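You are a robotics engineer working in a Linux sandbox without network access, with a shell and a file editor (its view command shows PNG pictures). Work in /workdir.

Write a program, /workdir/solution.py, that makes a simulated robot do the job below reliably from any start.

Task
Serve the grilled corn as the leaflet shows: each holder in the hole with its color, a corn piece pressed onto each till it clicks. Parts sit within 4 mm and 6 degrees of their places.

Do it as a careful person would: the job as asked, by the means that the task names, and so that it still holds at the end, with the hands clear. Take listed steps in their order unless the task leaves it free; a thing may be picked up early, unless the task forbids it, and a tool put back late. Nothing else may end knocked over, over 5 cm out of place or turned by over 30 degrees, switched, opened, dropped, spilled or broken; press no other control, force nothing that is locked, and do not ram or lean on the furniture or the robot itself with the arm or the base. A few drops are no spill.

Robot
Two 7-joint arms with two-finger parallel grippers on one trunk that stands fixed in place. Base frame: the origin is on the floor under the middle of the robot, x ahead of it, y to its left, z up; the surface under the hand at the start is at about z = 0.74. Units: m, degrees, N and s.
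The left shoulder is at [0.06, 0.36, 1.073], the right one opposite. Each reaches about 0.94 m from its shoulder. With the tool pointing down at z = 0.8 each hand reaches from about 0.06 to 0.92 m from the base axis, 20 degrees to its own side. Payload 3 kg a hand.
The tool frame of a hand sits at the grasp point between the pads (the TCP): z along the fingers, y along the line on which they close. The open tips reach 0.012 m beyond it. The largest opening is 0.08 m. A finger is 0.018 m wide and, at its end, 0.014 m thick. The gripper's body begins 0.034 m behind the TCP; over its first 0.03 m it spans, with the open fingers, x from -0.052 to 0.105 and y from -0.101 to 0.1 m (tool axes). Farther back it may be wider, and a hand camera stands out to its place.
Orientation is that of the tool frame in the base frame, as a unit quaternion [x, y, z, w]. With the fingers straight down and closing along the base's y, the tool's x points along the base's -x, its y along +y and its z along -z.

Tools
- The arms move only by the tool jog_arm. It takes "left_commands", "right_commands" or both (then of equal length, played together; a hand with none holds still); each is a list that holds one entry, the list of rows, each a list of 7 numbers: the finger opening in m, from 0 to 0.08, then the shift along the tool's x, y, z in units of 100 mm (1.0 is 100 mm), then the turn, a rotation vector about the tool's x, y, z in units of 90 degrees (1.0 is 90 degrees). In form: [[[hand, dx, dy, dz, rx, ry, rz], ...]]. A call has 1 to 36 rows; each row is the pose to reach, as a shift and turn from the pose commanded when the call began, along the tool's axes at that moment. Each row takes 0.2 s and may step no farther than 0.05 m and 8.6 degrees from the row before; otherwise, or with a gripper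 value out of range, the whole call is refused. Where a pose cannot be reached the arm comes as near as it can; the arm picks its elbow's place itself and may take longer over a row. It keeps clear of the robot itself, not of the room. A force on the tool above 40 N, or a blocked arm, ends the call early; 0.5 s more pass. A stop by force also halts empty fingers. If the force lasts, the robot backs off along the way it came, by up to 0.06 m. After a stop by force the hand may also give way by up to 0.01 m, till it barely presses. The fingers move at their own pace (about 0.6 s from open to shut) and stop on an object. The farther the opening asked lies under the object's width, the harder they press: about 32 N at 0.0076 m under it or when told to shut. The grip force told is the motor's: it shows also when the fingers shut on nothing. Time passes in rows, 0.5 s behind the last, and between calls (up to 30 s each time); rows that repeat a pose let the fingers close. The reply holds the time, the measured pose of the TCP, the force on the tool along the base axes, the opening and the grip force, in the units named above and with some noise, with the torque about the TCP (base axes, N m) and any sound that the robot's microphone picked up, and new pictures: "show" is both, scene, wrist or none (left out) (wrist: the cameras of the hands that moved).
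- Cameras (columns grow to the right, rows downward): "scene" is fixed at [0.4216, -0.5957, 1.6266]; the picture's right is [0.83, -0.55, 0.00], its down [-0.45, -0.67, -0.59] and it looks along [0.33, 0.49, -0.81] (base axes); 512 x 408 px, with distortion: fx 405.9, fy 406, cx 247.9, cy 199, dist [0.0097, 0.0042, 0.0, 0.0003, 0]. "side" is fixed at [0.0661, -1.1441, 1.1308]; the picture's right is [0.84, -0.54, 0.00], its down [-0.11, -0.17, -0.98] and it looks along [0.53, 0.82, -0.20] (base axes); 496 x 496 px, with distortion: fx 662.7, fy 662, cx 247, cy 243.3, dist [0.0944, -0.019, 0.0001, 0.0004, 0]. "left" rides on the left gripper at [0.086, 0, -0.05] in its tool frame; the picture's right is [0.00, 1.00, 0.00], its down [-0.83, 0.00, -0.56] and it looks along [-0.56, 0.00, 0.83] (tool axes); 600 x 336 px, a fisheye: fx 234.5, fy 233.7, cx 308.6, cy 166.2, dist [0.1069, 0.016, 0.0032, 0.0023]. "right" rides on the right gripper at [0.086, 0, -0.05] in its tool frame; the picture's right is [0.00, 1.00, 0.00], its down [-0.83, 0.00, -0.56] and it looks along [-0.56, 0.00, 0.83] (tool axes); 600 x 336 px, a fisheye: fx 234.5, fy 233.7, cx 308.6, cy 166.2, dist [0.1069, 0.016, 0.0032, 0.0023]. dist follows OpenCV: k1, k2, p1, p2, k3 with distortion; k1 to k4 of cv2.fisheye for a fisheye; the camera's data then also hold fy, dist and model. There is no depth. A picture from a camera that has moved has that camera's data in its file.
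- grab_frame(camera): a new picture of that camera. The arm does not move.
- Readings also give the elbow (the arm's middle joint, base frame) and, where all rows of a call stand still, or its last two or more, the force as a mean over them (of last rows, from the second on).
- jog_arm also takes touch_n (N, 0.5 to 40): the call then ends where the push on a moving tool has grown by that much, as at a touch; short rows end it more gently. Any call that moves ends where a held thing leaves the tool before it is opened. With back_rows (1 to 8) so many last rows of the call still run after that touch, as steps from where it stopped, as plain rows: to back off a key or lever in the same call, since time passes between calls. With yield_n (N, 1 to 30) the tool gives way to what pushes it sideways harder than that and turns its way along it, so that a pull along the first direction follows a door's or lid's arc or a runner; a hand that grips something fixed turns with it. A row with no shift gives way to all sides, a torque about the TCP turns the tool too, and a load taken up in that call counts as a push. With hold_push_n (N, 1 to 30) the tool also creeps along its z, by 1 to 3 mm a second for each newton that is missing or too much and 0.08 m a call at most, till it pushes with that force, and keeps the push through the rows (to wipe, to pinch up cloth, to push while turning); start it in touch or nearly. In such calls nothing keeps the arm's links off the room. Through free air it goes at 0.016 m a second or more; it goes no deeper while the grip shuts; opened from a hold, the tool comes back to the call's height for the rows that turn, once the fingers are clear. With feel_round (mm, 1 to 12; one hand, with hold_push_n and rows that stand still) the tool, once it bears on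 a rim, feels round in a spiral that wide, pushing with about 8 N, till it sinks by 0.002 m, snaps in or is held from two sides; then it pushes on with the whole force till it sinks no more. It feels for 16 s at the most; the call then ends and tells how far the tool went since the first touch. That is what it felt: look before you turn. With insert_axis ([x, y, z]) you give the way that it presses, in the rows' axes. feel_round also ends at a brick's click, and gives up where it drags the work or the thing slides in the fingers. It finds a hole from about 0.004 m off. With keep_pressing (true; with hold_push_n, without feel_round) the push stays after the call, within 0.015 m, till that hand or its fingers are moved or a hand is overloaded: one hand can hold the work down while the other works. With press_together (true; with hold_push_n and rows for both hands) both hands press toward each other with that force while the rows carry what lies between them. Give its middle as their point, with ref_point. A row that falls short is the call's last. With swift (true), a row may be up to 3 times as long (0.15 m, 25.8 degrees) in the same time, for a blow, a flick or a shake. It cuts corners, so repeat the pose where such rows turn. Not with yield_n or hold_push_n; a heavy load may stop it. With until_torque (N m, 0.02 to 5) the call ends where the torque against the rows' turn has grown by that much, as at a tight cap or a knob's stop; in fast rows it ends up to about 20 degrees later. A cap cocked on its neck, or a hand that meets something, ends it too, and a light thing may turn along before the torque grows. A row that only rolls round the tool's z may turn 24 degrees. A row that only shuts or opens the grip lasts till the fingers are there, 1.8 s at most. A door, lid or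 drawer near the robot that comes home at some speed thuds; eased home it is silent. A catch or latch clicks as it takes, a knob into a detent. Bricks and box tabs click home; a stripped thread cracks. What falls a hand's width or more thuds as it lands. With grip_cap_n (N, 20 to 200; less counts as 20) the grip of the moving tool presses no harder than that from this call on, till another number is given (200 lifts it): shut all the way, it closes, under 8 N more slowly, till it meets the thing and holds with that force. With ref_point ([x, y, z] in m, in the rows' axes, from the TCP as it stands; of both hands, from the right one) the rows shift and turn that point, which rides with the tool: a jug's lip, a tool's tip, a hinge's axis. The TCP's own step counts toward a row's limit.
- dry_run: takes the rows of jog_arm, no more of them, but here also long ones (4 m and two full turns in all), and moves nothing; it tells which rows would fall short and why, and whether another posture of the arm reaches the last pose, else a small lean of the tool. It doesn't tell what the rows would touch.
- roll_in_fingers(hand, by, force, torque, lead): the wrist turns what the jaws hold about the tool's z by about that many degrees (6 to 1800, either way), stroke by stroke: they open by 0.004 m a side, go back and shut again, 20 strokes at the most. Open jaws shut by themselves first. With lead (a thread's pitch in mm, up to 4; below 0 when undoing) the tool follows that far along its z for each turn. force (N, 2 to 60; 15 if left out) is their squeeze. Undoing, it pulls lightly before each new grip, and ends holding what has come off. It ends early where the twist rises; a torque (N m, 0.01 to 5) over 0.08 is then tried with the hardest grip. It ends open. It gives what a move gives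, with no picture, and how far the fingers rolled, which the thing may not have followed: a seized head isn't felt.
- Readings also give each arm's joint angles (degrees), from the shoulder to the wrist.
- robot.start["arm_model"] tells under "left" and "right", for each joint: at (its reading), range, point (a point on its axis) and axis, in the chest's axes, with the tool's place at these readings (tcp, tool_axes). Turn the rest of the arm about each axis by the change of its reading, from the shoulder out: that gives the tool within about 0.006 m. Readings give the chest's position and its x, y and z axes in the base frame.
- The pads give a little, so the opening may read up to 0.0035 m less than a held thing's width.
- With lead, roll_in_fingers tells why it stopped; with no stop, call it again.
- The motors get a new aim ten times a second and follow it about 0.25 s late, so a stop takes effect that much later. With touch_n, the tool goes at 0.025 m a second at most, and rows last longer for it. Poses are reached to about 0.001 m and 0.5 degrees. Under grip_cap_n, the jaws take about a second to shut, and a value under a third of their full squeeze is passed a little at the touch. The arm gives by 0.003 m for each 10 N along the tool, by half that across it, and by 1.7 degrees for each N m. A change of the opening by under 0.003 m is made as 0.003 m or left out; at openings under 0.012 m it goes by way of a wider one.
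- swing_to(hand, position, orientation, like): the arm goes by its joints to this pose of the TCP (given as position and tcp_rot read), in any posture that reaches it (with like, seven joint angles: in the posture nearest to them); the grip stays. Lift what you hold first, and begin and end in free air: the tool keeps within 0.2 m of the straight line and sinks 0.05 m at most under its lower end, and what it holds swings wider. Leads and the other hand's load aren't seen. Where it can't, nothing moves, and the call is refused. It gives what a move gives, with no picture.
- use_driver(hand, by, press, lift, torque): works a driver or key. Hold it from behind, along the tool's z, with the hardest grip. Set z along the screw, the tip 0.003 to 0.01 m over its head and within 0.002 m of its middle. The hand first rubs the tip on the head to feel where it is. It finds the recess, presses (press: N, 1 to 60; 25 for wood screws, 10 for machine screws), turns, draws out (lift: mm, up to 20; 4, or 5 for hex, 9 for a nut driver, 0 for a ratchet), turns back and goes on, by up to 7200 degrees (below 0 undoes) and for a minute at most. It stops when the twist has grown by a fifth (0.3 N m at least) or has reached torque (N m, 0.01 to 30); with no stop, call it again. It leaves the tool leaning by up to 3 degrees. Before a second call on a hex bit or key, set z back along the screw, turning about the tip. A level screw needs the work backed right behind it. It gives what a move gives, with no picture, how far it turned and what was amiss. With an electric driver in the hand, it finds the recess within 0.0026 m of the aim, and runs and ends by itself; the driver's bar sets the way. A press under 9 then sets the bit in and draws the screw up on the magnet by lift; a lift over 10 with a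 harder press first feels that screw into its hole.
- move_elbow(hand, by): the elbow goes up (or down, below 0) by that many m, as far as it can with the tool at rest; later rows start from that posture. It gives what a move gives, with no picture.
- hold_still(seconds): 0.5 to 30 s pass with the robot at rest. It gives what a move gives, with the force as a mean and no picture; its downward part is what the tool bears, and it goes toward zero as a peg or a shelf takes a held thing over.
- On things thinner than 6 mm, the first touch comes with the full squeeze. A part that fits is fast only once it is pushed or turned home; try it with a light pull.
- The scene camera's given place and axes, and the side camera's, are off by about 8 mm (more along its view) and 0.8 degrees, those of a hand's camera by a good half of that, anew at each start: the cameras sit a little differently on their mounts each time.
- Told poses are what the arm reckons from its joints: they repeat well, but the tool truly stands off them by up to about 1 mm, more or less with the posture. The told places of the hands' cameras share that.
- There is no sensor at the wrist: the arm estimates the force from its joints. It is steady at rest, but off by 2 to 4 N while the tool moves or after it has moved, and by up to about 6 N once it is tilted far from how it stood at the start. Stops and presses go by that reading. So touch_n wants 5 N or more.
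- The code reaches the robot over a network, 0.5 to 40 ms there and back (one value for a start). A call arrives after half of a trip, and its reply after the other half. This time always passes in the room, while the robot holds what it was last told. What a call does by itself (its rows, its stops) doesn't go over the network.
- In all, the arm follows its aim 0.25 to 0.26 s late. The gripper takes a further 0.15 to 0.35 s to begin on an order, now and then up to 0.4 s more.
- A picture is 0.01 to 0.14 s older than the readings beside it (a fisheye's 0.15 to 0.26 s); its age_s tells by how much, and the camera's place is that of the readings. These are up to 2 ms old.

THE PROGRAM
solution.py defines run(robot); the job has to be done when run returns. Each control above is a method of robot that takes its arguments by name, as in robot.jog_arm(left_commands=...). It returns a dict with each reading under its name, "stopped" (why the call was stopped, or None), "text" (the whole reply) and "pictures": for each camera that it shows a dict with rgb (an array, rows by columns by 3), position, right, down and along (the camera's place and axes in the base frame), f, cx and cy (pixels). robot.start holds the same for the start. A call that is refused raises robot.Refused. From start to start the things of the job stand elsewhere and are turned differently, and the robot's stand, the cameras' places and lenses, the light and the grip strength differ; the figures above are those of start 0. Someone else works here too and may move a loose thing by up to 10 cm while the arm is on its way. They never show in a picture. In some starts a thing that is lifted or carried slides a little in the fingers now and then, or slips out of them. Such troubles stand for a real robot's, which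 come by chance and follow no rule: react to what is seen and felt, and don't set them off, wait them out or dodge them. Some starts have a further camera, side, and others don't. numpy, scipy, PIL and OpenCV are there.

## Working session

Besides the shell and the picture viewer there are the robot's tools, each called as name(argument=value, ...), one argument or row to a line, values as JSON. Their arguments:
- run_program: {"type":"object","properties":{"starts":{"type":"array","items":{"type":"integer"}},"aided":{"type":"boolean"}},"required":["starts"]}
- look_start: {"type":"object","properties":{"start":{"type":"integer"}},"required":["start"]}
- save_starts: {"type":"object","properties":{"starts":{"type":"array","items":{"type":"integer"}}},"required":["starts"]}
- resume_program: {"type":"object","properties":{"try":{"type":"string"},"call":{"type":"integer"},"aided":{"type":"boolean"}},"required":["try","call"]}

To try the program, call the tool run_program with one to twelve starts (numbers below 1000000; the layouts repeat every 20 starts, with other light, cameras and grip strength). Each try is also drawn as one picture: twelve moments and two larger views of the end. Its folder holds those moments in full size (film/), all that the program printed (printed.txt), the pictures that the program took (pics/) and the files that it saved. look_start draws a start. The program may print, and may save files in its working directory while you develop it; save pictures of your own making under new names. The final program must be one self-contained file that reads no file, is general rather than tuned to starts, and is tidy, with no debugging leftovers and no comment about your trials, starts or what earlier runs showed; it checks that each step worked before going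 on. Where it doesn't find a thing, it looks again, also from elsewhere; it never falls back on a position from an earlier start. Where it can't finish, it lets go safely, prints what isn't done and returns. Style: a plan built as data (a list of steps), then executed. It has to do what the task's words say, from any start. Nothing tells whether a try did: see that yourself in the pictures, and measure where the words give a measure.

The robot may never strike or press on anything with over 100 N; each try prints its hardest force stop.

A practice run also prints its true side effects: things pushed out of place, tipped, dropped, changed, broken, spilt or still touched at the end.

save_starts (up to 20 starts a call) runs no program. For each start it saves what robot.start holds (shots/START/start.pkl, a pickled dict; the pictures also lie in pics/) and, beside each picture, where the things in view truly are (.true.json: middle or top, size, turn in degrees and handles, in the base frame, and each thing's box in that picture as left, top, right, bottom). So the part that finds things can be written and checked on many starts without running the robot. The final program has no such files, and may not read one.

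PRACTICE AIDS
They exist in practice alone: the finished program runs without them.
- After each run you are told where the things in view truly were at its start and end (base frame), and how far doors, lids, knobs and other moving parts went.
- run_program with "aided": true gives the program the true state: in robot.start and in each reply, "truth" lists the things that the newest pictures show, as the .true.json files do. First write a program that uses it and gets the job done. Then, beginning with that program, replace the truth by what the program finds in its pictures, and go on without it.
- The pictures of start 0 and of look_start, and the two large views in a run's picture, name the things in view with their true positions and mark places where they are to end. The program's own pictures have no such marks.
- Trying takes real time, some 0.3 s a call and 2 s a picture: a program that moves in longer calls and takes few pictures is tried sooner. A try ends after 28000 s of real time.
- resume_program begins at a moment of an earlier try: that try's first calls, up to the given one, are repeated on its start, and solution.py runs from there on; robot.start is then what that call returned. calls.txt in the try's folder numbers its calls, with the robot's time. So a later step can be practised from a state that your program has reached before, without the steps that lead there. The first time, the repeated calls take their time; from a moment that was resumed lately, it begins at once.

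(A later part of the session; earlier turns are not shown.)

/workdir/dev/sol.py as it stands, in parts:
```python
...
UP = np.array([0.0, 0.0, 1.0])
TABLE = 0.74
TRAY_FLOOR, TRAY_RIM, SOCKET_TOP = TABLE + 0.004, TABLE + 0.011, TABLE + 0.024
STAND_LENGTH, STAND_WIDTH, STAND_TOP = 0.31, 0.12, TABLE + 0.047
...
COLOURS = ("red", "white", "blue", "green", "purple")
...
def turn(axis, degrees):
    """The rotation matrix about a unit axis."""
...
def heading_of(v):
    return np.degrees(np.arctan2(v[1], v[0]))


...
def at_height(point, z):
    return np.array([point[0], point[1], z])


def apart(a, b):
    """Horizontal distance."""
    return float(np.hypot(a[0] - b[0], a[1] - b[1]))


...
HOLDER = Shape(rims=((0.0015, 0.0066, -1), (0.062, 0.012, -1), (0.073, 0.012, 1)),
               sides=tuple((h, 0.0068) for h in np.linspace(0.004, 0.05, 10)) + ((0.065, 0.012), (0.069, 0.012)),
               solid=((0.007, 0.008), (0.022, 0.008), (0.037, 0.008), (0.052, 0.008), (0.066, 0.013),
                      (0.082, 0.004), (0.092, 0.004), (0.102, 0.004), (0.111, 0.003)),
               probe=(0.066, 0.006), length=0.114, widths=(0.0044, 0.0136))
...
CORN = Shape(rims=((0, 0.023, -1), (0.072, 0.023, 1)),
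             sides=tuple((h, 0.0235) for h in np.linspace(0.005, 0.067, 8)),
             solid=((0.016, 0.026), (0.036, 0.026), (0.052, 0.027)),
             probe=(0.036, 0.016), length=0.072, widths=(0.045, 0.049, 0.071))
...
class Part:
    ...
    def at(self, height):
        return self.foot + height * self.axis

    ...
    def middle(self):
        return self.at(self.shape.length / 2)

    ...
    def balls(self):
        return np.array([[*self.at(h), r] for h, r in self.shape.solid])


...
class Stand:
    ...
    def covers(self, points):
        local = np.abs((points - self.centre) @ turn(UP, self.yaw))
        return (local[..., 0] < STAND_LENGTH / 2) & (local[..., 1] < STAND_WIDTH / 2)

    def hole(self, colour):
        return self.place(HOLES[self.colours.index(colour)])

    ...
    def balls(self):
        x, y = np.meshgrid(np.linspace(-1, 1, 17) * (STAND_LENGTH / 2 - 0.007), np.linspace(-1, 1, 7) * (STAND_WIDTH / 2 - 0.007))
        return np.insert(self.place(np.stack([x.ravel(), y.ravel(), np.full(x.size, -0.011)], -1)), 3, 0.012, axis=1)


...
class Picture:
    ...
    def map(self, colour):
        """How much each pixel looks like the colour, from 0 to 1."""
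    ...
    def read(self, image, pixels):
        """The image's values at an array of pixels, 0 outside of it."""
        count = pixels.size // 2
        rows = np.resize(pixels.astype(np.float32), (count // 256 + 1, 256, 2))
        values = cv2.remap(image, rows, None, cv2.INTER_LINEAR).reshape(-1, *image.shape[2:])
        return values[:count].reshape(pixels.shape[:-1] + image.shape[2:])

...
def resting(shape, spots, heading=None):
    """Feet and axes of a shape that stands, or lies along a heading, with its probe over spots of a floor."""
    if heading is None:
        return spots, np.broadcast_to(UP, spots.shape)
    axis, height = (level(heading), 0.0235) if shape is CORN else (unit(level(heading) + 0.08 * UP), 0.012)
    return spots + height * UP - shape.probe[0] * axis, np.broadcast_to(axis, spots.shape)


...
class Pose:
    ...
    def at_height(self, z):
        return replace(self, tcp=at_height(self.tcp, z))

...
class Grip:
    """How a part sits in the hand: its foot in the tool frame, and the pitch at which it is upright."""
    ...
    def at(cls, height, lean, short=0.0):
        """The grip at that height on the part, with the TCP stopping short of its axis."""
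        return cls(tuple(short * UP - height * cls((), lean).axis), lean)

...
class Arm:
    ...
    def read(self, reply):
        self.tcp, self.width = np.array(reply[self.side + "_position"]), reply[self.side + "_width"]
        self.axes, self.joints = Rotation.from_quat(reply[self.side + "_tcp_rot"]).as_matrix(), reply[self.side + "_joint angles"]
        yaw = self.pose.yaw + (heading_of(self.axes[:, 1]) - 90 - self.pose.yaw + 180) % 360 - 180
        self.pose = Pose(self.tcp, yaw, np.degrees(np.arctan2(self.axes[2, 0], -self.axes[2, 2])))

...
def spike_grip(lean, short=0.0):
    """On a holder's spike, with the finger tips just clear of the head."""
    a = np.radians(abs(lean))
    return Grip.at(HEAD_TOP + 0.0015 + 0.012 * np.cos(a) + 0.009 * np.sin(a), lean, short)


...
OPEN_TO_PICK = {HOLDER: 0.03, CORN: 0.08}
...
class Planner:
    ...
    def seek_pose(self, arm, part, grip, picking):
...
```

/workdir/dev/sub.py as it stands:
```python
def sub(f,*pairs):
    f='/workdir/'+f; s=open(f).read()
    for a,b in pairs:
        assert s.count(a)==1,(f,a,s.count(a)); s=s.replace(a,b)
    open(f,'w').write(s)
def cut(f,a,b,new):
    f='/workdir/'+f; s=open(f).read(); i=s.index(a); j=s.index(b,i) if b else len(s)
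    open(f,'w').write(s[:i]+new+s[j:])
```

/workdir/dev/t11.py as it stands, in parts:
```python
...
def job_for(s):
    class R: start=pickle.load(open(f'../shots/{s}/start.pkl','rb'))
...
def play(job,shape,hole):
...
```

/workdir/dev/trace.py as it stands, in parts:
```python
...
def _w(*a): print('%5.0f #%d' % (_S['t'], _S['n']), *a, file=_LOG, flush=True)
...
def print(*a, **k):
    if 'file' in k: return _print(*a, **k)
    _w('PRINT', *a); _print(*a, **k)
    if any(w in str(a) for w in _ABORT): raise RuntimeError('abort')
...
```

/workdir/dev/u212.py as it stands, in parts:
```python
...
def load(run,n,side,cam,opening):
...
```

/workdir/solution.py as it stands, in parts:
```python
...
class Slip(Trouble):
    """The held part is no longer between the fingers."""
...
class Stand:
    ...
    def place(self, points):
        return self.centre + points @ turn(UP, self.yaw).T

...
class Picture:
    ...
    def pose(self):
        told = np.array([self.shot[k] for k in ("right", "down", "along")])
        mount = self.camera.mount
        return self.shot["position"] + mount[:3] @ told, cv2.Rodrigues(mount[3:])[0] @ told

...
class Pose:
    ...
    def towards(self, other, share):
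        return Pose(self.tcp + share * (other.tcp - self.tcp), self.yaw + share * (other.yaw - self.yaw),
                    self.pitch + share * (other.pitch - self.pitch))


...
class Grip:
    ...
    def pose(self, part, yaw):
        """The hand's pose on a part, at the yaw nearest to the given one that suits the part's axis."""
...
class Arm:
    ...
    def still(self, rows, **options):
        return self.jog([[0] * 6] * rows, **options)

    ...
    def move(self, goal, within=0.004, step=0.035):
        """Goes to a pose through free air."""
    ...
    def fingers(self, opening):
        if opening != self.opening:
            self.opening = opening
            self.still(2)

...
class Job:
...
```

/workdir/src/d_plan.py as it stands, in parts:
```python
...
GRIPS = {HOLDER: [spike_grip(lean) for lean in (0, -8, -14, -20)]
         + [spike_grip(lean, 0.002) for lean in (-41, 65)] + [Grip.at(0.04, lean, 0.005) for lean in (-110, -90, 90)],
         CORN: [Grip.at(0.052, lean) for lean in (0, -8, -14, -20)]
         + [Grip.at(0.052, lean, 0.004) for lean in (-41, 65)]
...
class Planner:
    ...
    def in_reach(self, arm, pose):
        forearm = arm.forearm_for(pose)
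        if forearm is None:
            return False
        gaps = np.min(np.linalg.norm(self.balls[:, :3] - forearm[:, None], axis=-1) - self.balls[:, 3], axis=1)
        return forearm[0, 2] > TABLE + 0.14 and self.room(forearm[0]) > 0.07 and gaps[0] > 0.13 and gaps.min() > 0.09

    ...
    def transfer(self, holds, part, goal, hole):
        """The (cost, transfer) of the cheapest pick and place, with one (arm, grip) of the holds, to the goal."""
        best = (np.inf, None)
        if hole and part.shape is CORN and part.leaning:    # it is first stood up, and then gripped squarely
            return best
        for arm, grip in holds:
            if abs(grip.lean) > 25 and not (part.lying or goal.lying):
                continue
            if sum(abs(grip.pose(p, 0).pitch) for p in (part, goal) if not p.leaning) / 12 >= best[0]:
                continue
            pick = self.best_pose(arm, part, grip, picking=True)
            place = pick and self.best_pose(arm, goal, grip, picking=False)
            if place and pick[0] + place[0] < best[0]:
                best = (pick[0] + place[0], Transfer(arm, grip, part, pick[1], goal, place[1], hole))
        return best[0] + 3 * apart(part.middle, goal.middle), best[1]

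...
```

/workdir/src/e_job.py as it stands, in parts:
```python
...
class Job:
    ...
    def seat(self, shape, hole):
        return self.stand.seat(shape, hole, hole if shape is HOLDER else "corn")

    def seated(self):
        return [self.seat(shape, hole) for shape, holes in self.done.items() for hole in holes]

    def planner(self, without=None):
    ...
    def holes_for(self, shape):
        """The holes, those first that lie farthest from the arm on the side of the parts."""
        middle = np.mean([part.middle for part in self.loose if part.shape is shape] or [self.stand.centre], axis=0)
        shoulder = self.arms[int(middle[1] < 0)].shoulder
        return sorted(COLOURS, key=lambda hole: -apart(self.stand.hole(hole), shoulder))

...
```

```bash
cd /workdir; grep -H TRANSFER runs/0[12]*/trace.txt | grep -v " corn " | grep -E "lean (-4[0-9])" | cut -c6-140; for r in runs/029_* runs/028_*; do echo "== $r"; grep -E "DROP|PRINT|lean (65|-4.|90|-90|-110) " $r/trace.txt | cut -c1-120 | head -12; done; sed -n '/#543 TRANSFER/,/#584/p' runs/023_start12/trace.txt | cut -c1-170 | head -30
```

```text
011_start4/trace.txt:   64 #37 TRANSFER left green lean -42 pick yaw -35 pitch -42 -> green [ 745.1 -212.1  812.4] 
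013_start4/trace.txt:   63 #37 TRANSFER left green lean -42 pick yaw -35 pitch -42 -> green [ 745.  -212.6  812.2] 
019_start7/trace.txt:  710 #314 TRANSFER left blue lean -42 pick yaw 82 pitch 39 -> blue [ 611.1 -121.7  812.3] 
019_start7/trace.txt:  888 #393 TRANSFER left blue lean -42 pick yaw 81 pitch 40 -> blue [ 611.1 -121.7  812.3] 
== runs/029_start1
  101 #53    !! DROP red [691.4 169.8 956.4]
  103 #54 PRINT deliver: dropped
  140 #74 PRINT fetch: no way was found to the red hole
  190 #96 PRINT fetch: no way was found to the red hole
  238 #117 PRINT fetch: no way was found to the red hole
  286 #140 PRINT fetch: no way was found to the red hole
  334 #161 PRINT fetch: no way was found to the red hole
  386 #185 PRINT fetch: no way was found to the red hole
  532 #281 PRINT fetch: no way was found to the red hole
  576 #304 PRINT fetch: no way was found to the red hole
  618 #323 PRINT fetch: no way was found to the red hole
  667 #347 PRINT fetch: no way was found to the red hole
== runs/029_start12
  132 #76    !! DROP white [714.8 120.9 955.1]
  134 #77 PRINT deliver: dropped
  178 #100 PRINT fetch: the white part is no longer where it was
  229 #126 PRINT fetch: the white part is no longer where it was
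  286 #159 PRINT fetch: the white part is not between the fingers
  466 #266    !! DROP purple [664.2 232.2 954.8]
  468 #267 PRINT deliver: dropped
  546 #313 PRINT 5 holders in
== runs/029_start17
  138 #77    !! DROP red [ 665.8 -123.2  953.9]
  140 #78 PRINT deliver: dropped
  300 #183    !! DROP purple [724.5 279.6 872.1]
  302 #184 PRINT deliver: dropped
  384 #233 PRINT 5 holders in
== runs/029_start3
  131 #77    !! DROP red [568.4 296.1 954.6]
  133 #78 PRINT deliver: dropped
  255 #159    !! DROP blue [598.6 119.4 955.2]
  256 #160 PRINT deliver: dropped
  370 #235 PRINT 5 holders in
== runs/029_start6
   98 #52    !! DROP white [710.3 237.3 915.1]
  100 #53 PRINT deliver: dropped
  258 #154    !! DROP blue [589.8 226.9 903.8]
  260 #155 PRINT deliver: dropped
  373 #226 PRINT 5 holders in
== runs/029_start8
  100 #54    !! DROP red [625.7 -18.8 954.1]
  101 #55 PRINT deliver: dropped
  274 #164    !! DROP green [727.4 365.8 873.8]
  276 #165 PRINT deliver: dropped
  397 #241 PRINT 5 holders in
== runs/028_start103
  434 #261 TRANSFER left corn lean 65 pick yaw -17 pitch -23 -> None [ 510. -180.  776.] 
  539 #320 PRINT The corn is served.
== runs/028_start104
  556 #324 TRANSFER right corn lean -90 pick yaw 55 pitch 0 -> None [ 540.  -390.   763.5] lying
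  576 #327 PRINT fetch: the corn part is no longer where it was
  628 #351 TRANSFER right corn lean 90 pick yaw -55 pitch 0 -> None [ 510.  -390.   763.5] lying
  670 #369 TRANSFER right corn lean 65 pick yaw 90 pitch -25 -> None [ 510. -390.  776.] 
  744 #414 PRINT The corn is served.
== runs/028_start107
  189 #100 PRINT fetch: the fingers closed to 0.0218 m on the blue part
  516 #298 TRANSFER right corn lean -90 pick yaw 73 pitch 0 -> None [ 480.  -330.   763.5] lying
  563 #319 TRANSFER right corn lean -41 pick yaw 0 pitch 49 -> None [ 480. -330.  776.] 
  640 #362 PRINT The corn is served.
== runs/028_start111
  430 #256 TRANSFER left corn lean 65 pick yaw -80 pitch -25 -> None [ 510. -180.  776.] 
  500 #296 PRINT fetch: the part slipped out of the fingers
  599 #348 PRINT The corn is served.
  623 #543 TRANSFER left red lean 65 pick yaw -180 pitch -20 -> red [715.9 -88.1 811.9] 
  635 #550   sight red@[621.9 419.8 751.3] L-0 sc 0.41 err [-0.1 -0.2  0.3] tilt 85/85 shift [ 0.9 -0.2  0. ]
  640 #553   there red@[621.9 419.8 751.3] L-0 sc 0.41 err [-0.1 -0.2  0.3] tilt 85/85 [0. 0. 0.]
  652 #561    !! OFF [0.1 1.6 0. ]
  652 #561   mark red@[715.2 -96.5 786.9] sc 0.07 err [-1.2 -9.8 -0.1] shift [-0.8 -8.5  0. ]
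  652 #561 PRINT deliver: the place for the part is not where it was
  669 #571   setdown [0.  0.3 0.1] [1.4, -0.3, 0.2] (True,)
  671 #573 TRANSFER left white lean 0 pick yaw -15 pitch 0 -> white [675.9 -21.  811.9] 
  680 #577   sight white@[738.2 181.  801. ] sc 0.76 err [-0.8 -1.   0. ] tilt 0/0 shift [ 2.3 -3.6  0. ]
  684 #580   there white@[740.  180.7 801. ] sc 0.34 err [ 1.  -1.3  0. ] tilt 0/0 [ 1.8 -0.3  0. ]
  687 #582    !! SLIDE at lift 20
  688 #584   held white@[737.3 180.7 839.9] sc 0.66 err [-0.7 -0.3 18.9] tilt 0/1 dfoot [ 1.1 -0.3  0.4] dlean -0.7 NOM err [-0.2 -0.1 19.3] tilt 0/0 yaw -15
```

```bash
cd /workdir/dev; grep -n "def next_leg" -A24 ../src/e_job.py; grep -n "def deliver" -A36 ../src/e_job.py; grep -n "note(" ../src/*.py | cut -c1-150; cat build.sh; grep -h "white" ../runs/029_start12/trace.txt | sed -n 1,16p | cut -c1-150
```

```text
282:    def next_leg(self, part, goal, hole):
283-        """The first transfer of the simplest route that takes the part to its goal, or None."""
284-        def holds(grips):
285-            return [hold for hold in itertools.product(self.arms, grips) if self.tries[hold] < MOST_TRIES]
286-
287-        def laid_on(spots):
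288-            return [(Part(shape, part.colour, *resting(shape, spot, heading), end_known=True), None)
289-                    for spot in spots for heading in range(0, 360, 45) if part.axis[2] < 0.7]
290-
291-        shape, spots, planner = part.shape, self.free_spots(part, goal), self.planner(part)
292-        if shape is CORN:
293-            upright = [(Part(shape, part.colour, spot, UP), None) for spot in spots]
294-        else:
295-            taken = [p.foot for p in self.loose + self.seated()]
296-            upright = [(self.stand.seat(shape, other, part.colour), other) for other in COLOURS
297-                       if other != hole and all(apart(foot, self.stand.hole(other)) > 0.02 for foot in taken)]
298-        lying, farther = laid_on(spots[:6]), laid_on(spots[6:])
299-        routes = [(GRIPS[shape], [*stops, [(goal, hole)]]) for stops in ([], [upright], [lying], [lying, upright], [farther])]
300-        if shape is CORN and part.lying:
301-            aside = [(replace(stop, end_known=False), None) for stop, _ in lying]
302-            routes = routes * part.end_known + [(END_GRIPS, [aside])]
303-        return next(filter(None, (planner.route(holds(grips), part, stages)[1] for grips, stages in routes)), None)
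304-
305-    def choose(self, shape, hole):
306-        """The next transfer towards filling the hole; parts that stand ready come first."""
378:    def deliver(self):
379-        """Brings the held part over its goal, measures both, and sets it in, on or down."""
380-        load, arm, shape, hole = self.load, self.load.arm, self.load.part.shape, self.load.hole
381-        goal = self.stand.seat(shape, hole, load.part.colour) if hole else load.goal
382-        if apart(goal.middle, load.goal.middle) > 0.012:
383-            option = self.planner().best_pose(arm, goal, load.grip, picking=False)
384-            if option is None:
385-                raise Trouble("the place is out of reach with this grip")
386-            load.goal, load.place = goal, option[1]
387-        self.travel(arm, load.grip.pose(goal, load.place.yaw).raised(0.085 if hole else 0.045))
388-        picture = arm.look()
389-        load.grip = self.sight_grip([picture])
390-        if hole:
391-            place = self.sight_place(picture.without([self.held_in(picture)]), shape, hole)
392-            goal = replace(goal, foot=at_height(place, goal.foot[2]))
393-        pose = load.grip.pose(goal, load.place.yaw)
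394-        if sunk(goal):
395-            self.insert_holder(arm, pose, sunk(goal))
396-        elif hole:
397-            self.press_corn(arm, pose)
398-        else:
399-            arm.lower(pose.raised(0.027), within=0.001)
400-            self.set_down(arm, pose)
401-        self.leave(pose)
402-        if not hole or (shape is HOLDER and hole != goal.colour):
403-            self.loose.append(goal)
404-        elif self.sight_seated([arm.look()], shape, hole):
405-            self.done[shape].add(hole)
406-        else:
407-            raise Trouble("the part is not seen at its place")
408-
409-    def sight_place(self, picture, shape, hole):
410-        """Where a close picture shows the empty hole for a holder, or the holder for a corn piece."""
411-        if shape is CORN:
412-            seen = self.sight_seated([picture], HOLDER, hole, 0.007)
413-        else:
414-            seen = refine([picture], self.stand.ring(hole), on_table(0.007))
../src/e_job.py:136:            note("cal", arm, misfit, self.stand, score)
../src/e_job.py:155:        note("seated", pictures[0], seat, replace(seen, shape=shape), seen_around(pictures, hole, seen.at(HOLE_DEPTH)[None], 0.004
../src/e_job.py:213:        note("stock", self)
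../src/e_job.py:239:        note("again", self)
../src/e_job.py:244:        note("sight", picture, part, seen)
../src/e_job.py:271:                note("ends", end, darkness[end], picture, part)
../src/e_job.py:320:        note("transfer", transfer)
../src/e_job.py:333:        note("there", picture, seen, there)
../src/e_job.py:375:        note("held", picture, load, seen)
../src/e_job.py:415:            note("mark", picture, self.stand.ring(hole), seen)
../src/e_job.py:428:            note("rim", arm, seated)
../src/e_job.py:430:            note("feel", arm, seated)
../src/e_job.py:433:        note("insert", arm, seated)
../src/e_job.py:442:        note("touch", arm, seated)
../src/e_job.py:448:                note("press", arm, seated, arm.clicks - clicks)
../src/e_job.py:455:        note("setdown", arm, at_rest, touched)
../src/e_job.py:542:def note(*args):
#!/bin/bash
cd /workdir; cat src/*.py dev/trace.py > solution.py; python3 -m py_compile solution.py && wc -l solution.py
   32 #22 cal left misfit 0.21 [0.9 1.  0.8] [610.9 -24.9 787.1] 160.5 ('red', 'white', 'blue', 'green', 'purple') 1.45
   62 #40 cal right misfit 0.12 [ 4.2 -2.  -2.6] [611.1 -24.4 787.1] 160.5 ('red', 'white', 'blue', 'green', 'purple') 1.54
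            white@[734.  185.9 801. ] sc 0.83 err [ 0.  -1.1  0. ] tilt 0/0 
  117 #65 TRANSFER left white lean 0 pick yaw -14 pitch 0 -> white [676.  -20.8 812.1] 
  122 #68   sight white@[733.8 186.  801. ] sc 0.82 err [-0.2 -1.   0. ] tilt 0/0 shift [-0.2  0.1  0. ]
  127 #71   there white@[735.6 185.6 801. ] sc 0.51 err [ 1.6 -1.4  0. ] tilt 0/0 [ 1.8 -0.3  0. ]
  130 #74   held white@[733.7 185.1 841.5] sc 0.80 err [-0.3 -0.9  0.5] tilt 0/1 dfoot [ 0.2 -0.7 -0.6] dlean -0.2 NOM err [-0.1 -0.2 -0.1] tilt 0/0 y
  132 #76    !! DROP white [714.8 120.9 955.1]
  148 #84   seated white@[674.5 -21.  812.1] sc 0.28 err [ -41.5 -143.    15.1] tilt 0/0 shift [-1.5 -0.2  0. ] 0.01
            white@[717.  120.4 801. ] sc 0.91 err [ 1.  -1.6  4. ] tilt 0/0 
  170 #97 TRANSFER left white lean 0 pick yaw -20 pitch 0 -> white [676.  -20.7 812.1] 
  178 #100   sight white@[721.9 126.9 801. ] sc 0.42 err [5.9 4.9 4. ] tilt 0/0 shift [4.9 6.5 0. ]
  178 #100 PRINT fetch: the white part is no longer where it was
  193 #107   seated white@[674.5 -21.4 812.1] sc 0.28 err [ -41.5 -143.4   15.1] tilt 0/0 shift [-1.5 -0.3  0. ] 0.00
            white@[715.8 122.8 801. ] sc 0.88 err [-0.2  0.8  4. ] tilt 0/0 
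  222 #123 TRANSFER left white lean 0 pick yaw -20 pitch 0 -> white [676.  -21.2 812.1] 
```

```bash
cd /workdir/dev; python3 - <<'E'
from sub import *
sub('src/e_job.py',('''        if shape is CORN:
            upright = [(Part(shape, part.colour, spot, UP), None) for spot in spots]
        else:
            taken = [p.foot for p in self.loose + self.seated()]
            upright = [(self.stand.seat(shape, other, part.colour), other) for other in COLOURS
                       if other != hole and all(apart(foot, self.stand.hole(other)) > 0.02 for foot in taken)]
''','''        upright = [(Part(shape, part.colour, spot, UP), None) for spot in spots]
'''),
('''        goal = self.stand.seat(shape, hole, load.part.colour) if hole else load.goal
''','''        goal = self.seat(shape, hole) if hole else load.goal
'''),
('''        if not hole or (shape is HOLDER and hole != goal.colour):
''','''        if not hole:
'''))
sub('src/d_plan.py',('if hole and part.shape is CORN and part.leaning:','if hole and part.leaning:'))
E
cat > mc.py <<'E'
from ev import *
import t11
from multiprocessing import Pool
def case(seed):
    rng=np.random.default_rng(seed); s=seed%20; job=t11.job_for(s); job.planner()
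    for p in job.loose:
        if p.shape is CORN: job.far=max(job.far,p.middle[0]+.035)
    holes=job.holes_for(HOLDER); k=rng.integers(5)
    for h in holes[:k]: job.done[HOLDER].add(h)
    job.loose=[p for p in job.loose if p.shape is CORN or p.colour not in holes[:k]]
    h=holes[k]; old=[p for p in job.loose if p.colour==h][0]; job.loose.remove(old)
    H=[p.foot for p in t11.job_for(s).loose if p.shape is HOLDER]; tc=np.mean(H,0); ty=heading_of(H[0]-tc)+45
    pl=job.planner()
    for _ in range(500):
        c=old.foot+rng.uniform(0.1,1)*(job.stand.hole(h)-old.foot)+rng.normal(0,.03,3)
        def floor(q):
            l=abs((q-tc)@turn(UP,ty)); return STAND_TOP if job.stand.covers(q) else TRAY_FLOOR if max(l[:2])<.1 else TABLE
        hd=rng.uniform(0,360); z=floor(c); part=Part(HOLDER,h,*resting(HOLDER,at_height(c,z),hd),.9)
        if floor(part.foot)!=z or floor(part.at(.07))!=z or (z<.78 and floor(part.at(.114))>.78): continue
        B=part.balls(); d=np.linalg.norm(B[:,None,:3]-pl.balls[:,:3],axis=-1)-B[:,3:]-pl.balls[:,3]
        if d.min()>-.003 and B[:,0].max()<pl.far: break
    job.loose.append(part); t0=time.time()
    loc=(part.middle-job.stand.centre)@turn(UP,job.stand.yaw); gap=np.hypot(max(abs(loc[0])-.155,0),max(abs(loc[1])-.06,0))
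    o=t11.play(job,HOLDER,h)
    if 'FAIL' in o or 'LOOP' in o:
        for g in holes[k+1:]: t11.play(job,HOLDER,g)
        o+=' // '+t11.play(job,HOLDER,h)
    return seed,'k%d %s hd%.0f gap%.0f rel%.0f'%(k,(part.middle*1e3).round(),hd,gap*1e3,(hd-job.stand.yaw+90)%180-90),o,time.time()-t0
if __name__=='__main__':
    a,b=map(int,sys.argv[1:3]); R=[]
    with Pool(2) as p:
        for r in p.imap(case,range(a,b)):
            R.append(r)
            if 'FAIL' in r[2] or 'LOOP' in r[2] or len(sys.argv)>3: print(*r[:3],'%.0fs'%r[3],flush=True)
    print('first',sum('//' not in r[2] for r in R),'second',sum('//' in r[2] and r[2].endswith(';') for r in R),'of',len(R),'legs',Counter(r[2].count('(') for r in R),'time',np.percentile([r[3] for r in R],[50,90,100]))
E
OMP_NUM_THREADS=1 timeout 500 python3 mc.py 0 100
```

```text
1 k2 [603. 113. 751.] hd163 gap44 rel-6  FAIL //  FAIL 0s
3 k4 [633. 217. 751.] hd141 gap29 rel64  FAIL //  FAIL 0s
5 k3 [695. 141. 751.] hd138 gap30 rel-6  FAIL //  FAIL 0s
6 k2 [615.  60. 798.] hd75 gap0 rel-8  FAIL //  FAIL 0s
7 k4 [743. 244. 755.] hd109 gap251 rel-83  FAIL //  FAIL 0s
8 k3 [597.  30. 798.] hd141 gap0 rel35  FAIL //  FAIL 0s
11 k0 [762. 139. 751.] hd334 gap51 rel-42  FAIL //  FAIL 1s
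12 k3 [567. 101. 751.] hd1 gap44 rel20  FAIL //  FAIL 0s
14 k0 [653.  81. 751.] hd197 gap47 rel43  FAIL //  FAIL 0s
15 k4 [581.  14. 751.] hd53 gap14 rel-9  FAIL //  FAIL 0s
16 k2 [634. 146. 751.] hd8 gap96 rel10  FAIL //  FAIL 0s
17 k3 [648.  44. 798.] hd91 gap0 rel4  FAIL //  FAIL 0s
19 k2 [638.  47. 798.] hd259 gap0 rel68  FAIL //  FAIL 0s
20 k4 [703. 102. 751.] hd26 gap27 rel-29  FAIL //  FAIL 0s
23 k0 [653.  16. 798.] hd307 gap0 rel50  FAIL //  FAIL 0s
27 k0 [639. 175. 755.] hd157 gap200 rel-35  FAIL //  r-41(157>42) r0(42>21); 4s
28 k3 [637.  52. 798.] hd119 gap0 rel13  FAIL //  FAIL 0s
29 k4 [657.  30. 751.] hd7 gap39 rel-40  FAIL //  FAIL 0s
30 k0 [676.  81. 798.] hd276 gap0 rel-2  FAIL //  FAIL 1s
31 k2 [650. 153. 751.] hd14 gap96 rel-2  FAIL //  FAIL 0s
32 k4 [552. 112. 751.] hd350 gap50 rel9  FAIL //  FAIL 0s
34 k0 [737.  -2. 751.] hd328 gap8 rel-6  FAIL //  FAIL 1s
35 k0 [712. 114. 798.] hd0 gap0 rel-62  FAIL //  FAIL 1s
36 k1 [688. 170. 751.] hd184 gap122 rel6  FAIL //  l90(4>-90) l65(-90>-22) r0(50>13); 4s
37 k0 [728.  18. 798.] hd2 gap0 rel-85  FAIL //  FAIL 1s
38 k1 [736. 298. 755.] hd14 gap139 rel-23  FAIL //  l-90(14>-0)[6s] l65(-180>-16) l0(-16>-50); 8s
39 k4 [641. 224. 751.] hd201 gap96 rel10  FAIL //  FAIL 0s
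40 k2 [710. 155. 751.] hd332 gap55 rel-83  FAIL //  l-90(-28>-90)[6s] r65(90>36) l0(-45>-23); 8s
41 k3 [616. 126. 751.] hd126 gap59 rel-43  FAIL //  FAIL 0s
42 k0 [692. 227. 751.] hd351 gap157 rel-20  FAIL //  l-90(-9>0) l65(-180>-18) l0(-18>-28); 7s
43 k2 [663. 346. 755.] hd81 gap160 rel4  FAIL //  l65(-99>-8) l0(-8>-25); 1s
45 k4 [602. 106. 798.] hd169 gap0 rel25  FAIL //  FAIL 0s
46 k2 [630.  75. 798.] hd117 gap0 rel34  FAIL //  FAIL 0s
47 k0 [646. -75. 798.] hd115 gap0 rel-77  FAIL //  FAIL 1s
48 k0 [596.  54. 798.] hd38 gap0 rel-68  FAIL //  FAIL 1s
50 k3 [690.  27. 798.] hd233 gap0 rel-45  FAIL //  FAIL 0s
51 k1 [747. 229. 755.] hd78 gap142 rel62  FAIL //  l90(-102>-0) r65(-0>120) r0(45>28); 6s
52 k4 [551.  89. 751.] hd349 gap28 rel8  FAIL //  FAIL 0s
53 k3 [593.  20. 798.] hd135 gap0 rel-49  FAIL //  FAIL 0s
54 k1 [723. 185. 751.] hd164 gap170 rel10  FAIL //  l65(-16>-15) l0(-15>-35); 3s
56 k1 [669.  77. 751.] hd354 gap28 rel-4  FAIL //  FAIL 0s
57 k0 [795.  74. 751.] hd56 gap32 rel-31  FAIL //  FAIL 1s
58 k2 [743. 196. 751.] hd192 gap39 rel-25  FAIL //  FAIL 0s
59 k3 [661. 500. 755.] hd153 gap363 rel-38  FAIL //  l90(-27>-90) l65(-90>-16) l0(-16>0); 5s
60 k0 [814.  -2. 751.] hd244 gap3 rel9  FAIL //  FAIL 1s
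61 k2 [596.  16. 798.] hd359 gap0 rel10  FAIL //  FAIL 0s
63 k2 [607.  76. 798.] hd62 gap0 rel-15  FAIL //  FAIL 0s
65 k0 [729. 269. 755.] hd340 gap154 rel16  FAIL //  l-90(-20>-0)[6s] l65(-180>-5) r0(54>52); 11s
68 k2 [623.  19. 798.] hd249 gap0 rel-37  FAIL //  FAIL 0s
69 k0 [737.  54. 751.] hd334 gap35 rel-73  FAIL //  FAIL 1s
70 k3 [694.  75. 798.] hd165 gap0 rel67  FAIL //  FAIL 0s
71 k4 [566. 128. 751.] hd16 gap95 rel0  FAIL //  FAIL 0s
72 k4 [588. 105. 751.] hd327 gap55 rel-14  FAIL //  FAIL 0s
74 k0 [736. 106. 751.] hd189 gap105 rel35  FAIL //  l90(9>-90) l65(-90>8) r0(50>24); 6s
76 k2 [633.  25. 798.] hd111 gap0 rel-67  FAIL //  FAIL 0s
77 k0 [ 763. -110.  751.] hd273 gap9 rel6  FAIL //  FAIL 1s
78 k3 [656.  31. 798.] hd205 gap0 rel-12  FAIL //  FAIL 0s
79 k0 [675. 227. 751.] hd15 gap93 rel4  FAIL //  FAIL 0s
81 k0 [644. 314. 755.] hd181 gap249 rel12  FAIL //  l90(1>-90)[6s] l65(-90>-17) r0(50>10); 9s
82 k3 [553. -30. 798.] hd338 gap0 rel-33  FAIL //  FAIL 0s
83 k3 [592.  15. 798.] hd176 gap0 rel-81  FAIL //  FAIL 0s
84 k3 [ 608. -110.  751.] hd234 gap48 rel39  FAIL //  FAIL 0s
88 k2 [583.  64. 798.] hd99 gap0 rel-7  FAIL //  FAIL 0s
89 k4 [ 598. -137.  798.] hd54 gap0 rel7  FAIL //  FAIL 0s
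90 k3 [687. 109. 798.] hd47 gap0 rel-51  FAIL //  FAIL 0s
91 k3 [565. -39. 798.] hd326 gap0 rel-50  FAIL //  FAIL 0s
92 k2 [566. 120. 751.] hd309 gap61 rel-32  FAIL //  FAIL 0s
93 k4 [645. 105. 751.] hd20 gap62 rel16  FAIL //  FAIL 0s
94 k0 [713.  80. 751.] hd180 gap71 rel26  FAIL //  FAIL 0s
97 k0 [733. 213. 755.] hd339 gap126 rel72  FAIL //  l-90(-21>-90)[5s] r65(90>43) r0(43>4); 8s
98 k1 [769. 162. 751.] hd126 gap7 rel89  FAIL //  l65(-54>-17) l0(-17>-50); 2s
99 k4 [574. 194. 751.] hd205 gap79 rel14  FAIL //  FAIL 0s
first 28 second 14 of 100 legs Counter({0: 58, 3: 23, 2: 19}) time [ 0.55  6.03 10.64]
```

```bash
cd /workdir/dev; python3 - <<'E'
s=open('mc.py').read()
s=s.replace("def case(seed):","def make(seed):").replace("    job.loose.append(part); t0=time.time()\n","    job.loose.append(part); return job,part,holes,k\ndef case(seed):\n    job,part,holes,k=make(seed); h=holes[k]; hd=heading_of(part.axis); t0=time.time()\n")
open('mc.py','w').write(s)
E
cat > mc2.py <<'E'
from mc import *
import sol
FAM={}
for lean in (-41,65):
    for sh in (.002,.006): FAM['spike',lean,sh,0]=spike_grip(lean,sh)
for h in (.028,.045,.1):
    for lean in (-115,-90,-65,65,90,115):
        for skew in (0,-20,20,-40,40,-55,55):
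            if skew==0 or abs(lean)==90: FAM[h,lean,.008,skew]=Grip.at(h,lean,.008+.002*(abs(lean)!=90))
def feas(job,part):
    pl=job.planner(part); out=[]
    for (h,lean,sh,skew),g in FAM.items():
        p=part; ok=True
        if skew:
            pv=part.at(h); R=turn(UP,skew); p=replace(part,foot=pv+R@(part.foot-pv),axis=R@part.axis)
            B=p.balls(); ok=(np.linalg.norm(B[:,None,:3]-pl.balls[:,:3],axis=-1)-B[:,3:]-pl.balls[:,3]).min()>-.003
        sol.OPEN_TO_PICK[HOLDER]=0.03+abs(skew)/2250
        out.append(ok and any(pl.seek_pose(a,p,g,True) for a in job.arms))
    return out
def one(seed):
    job,part,holes,k=make(seed); a=feas(job,part)
    job.loose=[p for p in job.loose if p is part or p.shape is CORN]; job.done[HOLDER]=set(holes)-{holes[k]}
    return a,feas(job,part),part.middle[2],k
if __name__=='__main__':
    with Pool(2) as p: R=p.map(one,range(400))
    pickle.dump((list(FAM),R),open('mc2.pkl','wb'))
    K=list(FAM); A=np.array([r[0] for r in R]); B=np.array([r[1] for r in R]); Z=np.array([r[2] for r in R]); U=A|B
    print('any first',A.any(1).mean(),'either',U.any(1).mean(),'by floor',[(z,int((abs(Z-z)<.001).sum()),round(U[abs(Z-z)<.001].any(1).mean(),2)) for z in (.7513,.7553,.7983)])
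    noskew=np.array([k[3]==0 for k in K]); print('no skew',U[:,noskew].any(1).mean())
    left=np.ones(len(R),bool)
    for _ in range(14):
        i=U[left].sum(0).argmax(); left&=~U[:,i]; print(K[i],'%.2f'%(1-left.mean()))
    print([(i,R[i][3],round(Z[i]*1e3)) for i in np.flatnonzero(~U.any(1))])
E
OMP_NUM_THREADS=1 timeout 570 python3 mc2.py
```

```text
any first 0.8725 either 0.9625 by floor [(0.7513, 207, np.float64(0.93)), (0.7553, 72, np.float64(1.0)), (0.7983, 121, np.float64(1.0))]
no skew 0.855
(0.1, -90, 0.008, 0) 0.63
(0.1, -90, 0.008, -55) 0.81
(0.028, -90, 0.008, -40) 0.88
(0.045, 90, 0.008, 55) 0.92
(0.1, -90, 0.008, 55) 0.93
(0.028, 90, 0.008, -55) 0.94
(0.1, -65, 0.008, 0) 0.95
(0.1, 90, 0.008, -55) 0.95
(0.045, -90, 0.008, -55) 0.95
(0.045, -90, 0.008, 55) 0.96
(0.045, 90, 0.008, 0) 0.96
(0.1, 90, 0.008, 55) 0.96
('spike', -41, 0.002, 0) 0.96
('spike', -41, 0.002, 0) 0.96
[(np.int64(5), np.int64(3), 751), (np.int64(15), np.int64(4), 751), (np.int64(34), np.int64(0), 751), (np.int64(52), np.int64(4), 751), (np.int64(56), np.int64(1), 751), (np.int64(60), np.int64(0), 751), (np.int64(77), np.int64(0), 751), (np.int64(105), np.int64(1), 751), (np.int64(132), np.int64(4), 751), (np.int64(161), np.int64(4), 751), (np.int64(190), np.int64(1), 751), (np.int64(209), np.int64(3), 751), (np.int64(262), np.int64(3), 751), (np.int64(305), np.int64(1), 751), (np.int64(336), np.int64(1), 751)]
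```

```bash
cd /workdir/dev; python3 - <<'E'
import pickle,numpy as np
K,R=pickle.load(open('mc2.pkl','rb')); A=np.array([r[0] for r in R]); B=np.array([r[1] for r in R]); U=A|B
for name,mask in (('noskew',[k[3]==0 for k in K]),('skew40',[abs(k[3]) in(0,40) for k in K]),('skew40 shank',[k[3]==0 or abs(k[3])==40 and k[0]!=.1 for k in K]),('skew55 shank',[k[3]==0 or abs(k[3])==55 and k[0]!=.1 for k in K])):
    V=U*np.array(mask); left=np.ones(len(R),bool); o=[]
    for _ in range(9):
        i=V[left].sum(0).argmax(); left&=~V[:,i]; o.append('%s %.2f'%(K[i],1-left.mean()))
    print(name,*o,sep='\n   ')
print([(k,round(U[:,i].mean(),2)) for i,k in enumerate(K) if k[3]==0])
E
```

```text
noskew
   (0.1, -90, 0.008, 0) 0.63
   (0.045, 90, 0.008, 0) 0.74
   (0.1, 65, 0.008, 0) 0.81
   (0.028, -90, 0.008, 0) 0.85
   (0.1, 90, 0.008, 0) 0.85
   (0.028, 115, 0.008, 0) 0.85
   ('spike', -41, 0.002, 0) 0.85
   ('spike', -41, 0.002, 0) 0.85
   ('spike', -41, 0.002, 0) 0.85
skew40
   (0.1, -90, 0.008, 0) 0.63
   (0.045, -90, 0.008, -40) 0.77
   (0.1, -90, 0.008, 40) 0.85
   (0.045, -90, 0.008, 40) 0.89
   (0.1, -65, 0.008, 0) 0.90
   (0.028, -90, 0.008, -40) 0.91
   (0.045, 90, 0.008, 0) 0.92
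   (0.1, -90, 0.008, -40) 0.93
   (0.028, 90, 0.008, 40) 0.93
skew40 shank
   (0.1, -90, 0.008, 0) 0.63
   (0.045, -90, 0.008, -40) 0.77
   (0.1, 65, 0.008, 0) 0.83
   (0.028, 90, 0.008, 40) 0.88
   (0.045, 90, 0.008, 0) 0.90
   (0.028, -90, 0.008, -40) 0.91
   (0.045, -90, 0.008, 40) 0.91
   (0.1, 90, 0.008, 0) 0.92
   (0.028, -90, 0.008, 0) 0.92
skew55 shank
   (0.1, -90, 0.008, 0) 0.63
   (0.045, -90, 0.008, -55) 0.79
   (0.045, 90, 0.008, 55) 0.85
   (0.1, 65, 0.008, 0) 0.89
   (0.045, 90, 0.008, 0) 0.91
   (0.028, -90, 0.008, -55) 0.92
   (0.045, -90, 0.008, 55) 0.93
   (0.1, 90, 0.008, 0) 0.93
   (0.028, -90, 0.008, 0) 0.94
[(('spike', -41, 0.002, 0), np.float64(0.05)), (('spike', -41, 0.006, 0), np.float64(0.09)), (('spike', 65, 0.002, 0), np.float64(0.2)), (('spike', 65, 0.006, 0), np.float64(0.36)), ((0.028, -115, 0.008, 0), np.float64(0.01)), ((0.028, -90, 0.008, 0), np.float64(0.48)), ((0.028, -65, 0.008, 0), np.float64(0.44)), ((0.028, 65, 0.008, 0), np.float64(0.32)), ((0.028, 90, 0.008, 0), np.float64(0.5)), ((0.028, 115, 0.008, 0), np.float64(0.22)), ((0.045, -115, 0.008, 0), np.float64(0.12)), ((0.045, -90, 0.008, 0), np.float64(0.5)), ((0.045, -65, 0.008, 0), np.float64(0.48)), ((0.045, 65, 0.008, 0), np.float64(0.36)), ((0.045, 90, 0.008, 0), np.float64(0.56)), ((0.045, 115, 0.008, 0), np.float64(0.39)), ((0.1, -115, 0.008, 0), np.float64(0.23)), ((0.1, -90, 0.008, 0), np.float64(0.63)), ((0.1, -65, 0.008, 0), np.float64(0.49)), ((0.1, 65, 0.008, 0), np.float64(0.38)), ((0.1, 90, 0.008, 0), np.float64(0.59)), ((0.1, 115, 0.008, 0), np.float64(0.47))]
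```

```bash
cd /workdir/dev; python3 - <<'E'
from sub import *
sub('src/d_plan.py',('''         + [spike_grip(lean, 0.002) for lean in (-41, 65)] + [Grip.at(0.04, lean, 0.005) for lean in (-110, -90, 90)],
''','''         + [spike_grip(lean, 0.006) for lean in (-41, 65)] + [Grip.at(0.1, 65, 0.008)]
         + [Grip.at(height, lean, 0.008) for height in (0.045, 0.028, 0.1) for lean in (-90, 90)],
'''))
E
OMP_NUM_THREADS=1 timeout 570 python3 mc.py 0 100
cat > holderdrop.py <<'E'

_deliver = Job.deliver; _D = dict(rng=np.random.default_rng(), had=set())
def _dd(self):
    rng = _D['rng']; load = self.load; arm = load.arm
    if load.part.colour not in _D['had'] and load.hole and (len(_D['had']) == 0 or rng.random() < 0.6):
        _D['had'].add(load.part.colour)
        z = 0.965 if self.done[HOLDER] else 0.955
        arm.move(arm.pose.at_height(z + 0.02))
        a = arm.pose; b = load.place.at_height(z + 0.02); s = rng.uniform(0.15, 0.8)
        p = replace(a.towards(b, s), pitch=rng.choice([-18, 18]))
        if not self.planner().in_reach(arm, p): p = replace(p, pitch=-18)
        arm.move(p)
        if all(apart(q.middle, p.tcp) > 0.09 for q in self.loose + self.seated()): arm.move(p.at_height(0.90))
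        _w('   !! DROP', load.part.colour, arm.tcp * 1000)
        arm.fingers(0.06); arm.still(3)
        raise Slip('dropped')
    _D['had'].add(load.part.colour)
    return _deliver(self)
_dd.__name__ = 'deliver'; Job.deliver = _dd
_fill = Job.fill
def _fl(self, shape, hole):
    if shape is HOLDER: _fill(self, shape, hole)
_fl.__name__ = 'fill'; Job.fill = _fl
Job.report = lambda self: print(len(self.done[HOLDER]), 'holders in')
E
cd ..; cat src/*.py dev/trace.py dev/holderdrop.py > solution.py; python3 -m py_compile solution.py
```

```text
1 k2 [603. 113. 751.] hd163 gap44 rel-6  FAIL //  FAIL 0s
5 k3 [695. 141. 751.] hd138 gap30 rel-6  FAIL //  FAIL 0s
7 k4 [743. 244. 755.] hd109 gap251 rel-83  FAIL //  FAIL 0s
11 k0 [762. 139. 751.] hd-26 gap51 rel-42  FAIL //  l-90(-26>0)[7s] l65(-180>-14) l0(-14>6); 10s
14 k0 [653.  81. 751.] hd-163 gap47 rel43  FAIL //  FAIL 0s
15 k4 [581.  14. 751.] hd53 gap14 rel-9  FAIL //  FAIL 0s
20 k4 [703. 102. 751.] hd26 gap27 rel-29  FAIL //  FAIL 0s
27 k0 [639. 175. 755.] hd157 gap200 rel-35  FAIL //  r-41(157>42) r0(42>21); 5s
29 k4 [657.  30. 751.] hd7 gap39 rel-40  FAIL //  FAIL 0s
32 k4 [552. 112. 751.] hd-10 gap50 rel9  FAIL //  FAIL 0s
34 k0 [737.  -2. 751.] hd-32 gap8 rel-6  FAIL //  FAIL 1s
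36 k1 [688. 170. 751.] hd-176 gap122 rel6  FAIL //  l90(4>-90)[7s] l65(-90>-22) r0(50>13); 9s
38 k1 [736. 298. 755.] hd14 gap139 rel-23  FAIL //  l-90(14>-0)[11s] l65(-180>-16) l0(-16>-50); 14s
40 k2 [710. 155. 751.] hd-28 gap55 rel-83  FAIL //  l-90(-28>-135)[10s] r65(45>43) l0(-43>-23); 14s
42 k0 [692. 227. 751.] hd-9 gap157 rel-20  FAIL //  l-90(-9>0)[10s] l65(-180>-18) l0(-18>-28); 13s
43 k2 [663. 346. 755.] hd81 gap160 rel4  FAIL //  l65(-99>-8) l0(-8>-25); 2s
50 k3 [690.  27. 798.] hd-127 gap0 rel-45  FAIL //  FAIL 0s
51 k1 [747. 229. 755.] hd78 gap142 rel62  FAIL //  l90(-102>-0)[7s] r65(-0>75) r0(45>28); 10s
52 k4 [551.  89. 751.] hd-11 gap28 rel8  FAIL //  FAIL 0s
56 k1 [669.  77. 751.] hd-6 gap28 rel-4  FAIL //  FAIL 0s
57 k0 [795.  74. 751.] hd56 gap32 rel-31  FAIL //  FAIL 1s
58 k2 [743. 196. 751.] hd-168 gap39 rel-25  FAIL //  FAIL 0s
60 k0 [814.  -2. 751.] hd-116 gap3 rel9  FAIL //  FAIL 1s
65 k0 [729. 269. 755.] hd-20 gap154 rel16  FAIL //  l-90(-20>-90)[11s] r65(90>13) r0(28>52); 15s
69 k0 [737.  54. 751.] hd-26 gap35 rel-73  FAIL //  FAIL 1s
72 k4 [588. 105. 751.] hd-33 gap55 rel-14  FAIL //  FAIL 0s
77 k0 [ 763. -110.  751.] hd-87 gap9 rel6  FAIL //  FAIL 1s
81 k0 [644. 314. 755.] hd-179 gap249 rel12  FAIL //  l90(1>-90)[11s] l65(-90>-17) r0(50>10); 14s
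84 k3 [ 608. -110.  751.] hd-126 gap48 rel39  FAIL //  FAIL 0s
93 k4 [645. 105. 751.] hd20 gap62 rel16  FAIL //  FAIL 0s
97 k0 [733. 213. 755.] hd-21 gap126 rel72  FAIL //  l-90(-21>-90)[11s] r65(90>43) r0(43>4); 15s
99 k4 [574. 194. 751.] hd-155 gap79 rel14  FAIL //  FAIL 0s
first 68 second 11 of 100 legs Counter({3: 45, 2: 34, 0: 21}) time [ 3.25 12.99 19.15]
```

```bash
cd /workdir; ls; ls dev; wc -l src/*.py solution.py dev/solution_032.py; ls runs | tail -5
```

```text
__pycache__
dev
pics
runs
shots
solution.py
src
src_v1
start0
view
aided1.py
base.py
build.sh
cal.pkl
cam.py
chk.py
crop.py
dropdata.py
drophook.py
e.py
ev.py
final.py
he.pkl
he.py
he2.py
he3.py
he4.py
held.pkl
helddata.py
holderdrop.py
hv.py
knockhook.py
lay.py
logs.py
m1.py
m2.py
m3.py
m4.py
mc.py
mc2.pkl
mc2.py
mont.py
rv.py
slidehook.py
sol.py
solution_025.py
solution_030.py
solution_032.py
st.py
sub.py
summ.py
summ.sh
t1.py
t10.py
t11.py
t12.py
t13.py
t14.py
t15.py
t16.py
t17.py
t18.py
t19.py
t2.py
t20.py
t21.py
t22.py
t23.py
t23b.py
t24.py
t25.py
t26.py
t27.py
t28.py
t29.py
t3.py
t30.py
t31.py
t32.py
t33.py
t34.py
t35.py
t36.py
t37.py
t38.py
t4.py
t5.py
t6.py
t7.py
t8.py
t9.py
trace.py
u212.py
u212b.py
u212c.py
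ul.py
wd.py
ws.py
x1.py
   189 src/a_head.py
   509 src/b_vision.py
   241 src/c_arm.py
   124 src/d_plan.py
   550 src/e_job.py
  1710 solution.py
  1597 dev/solution_032.py
  4920 total
032_start319
032_start320
032_start321
032_start322
032_start323
```

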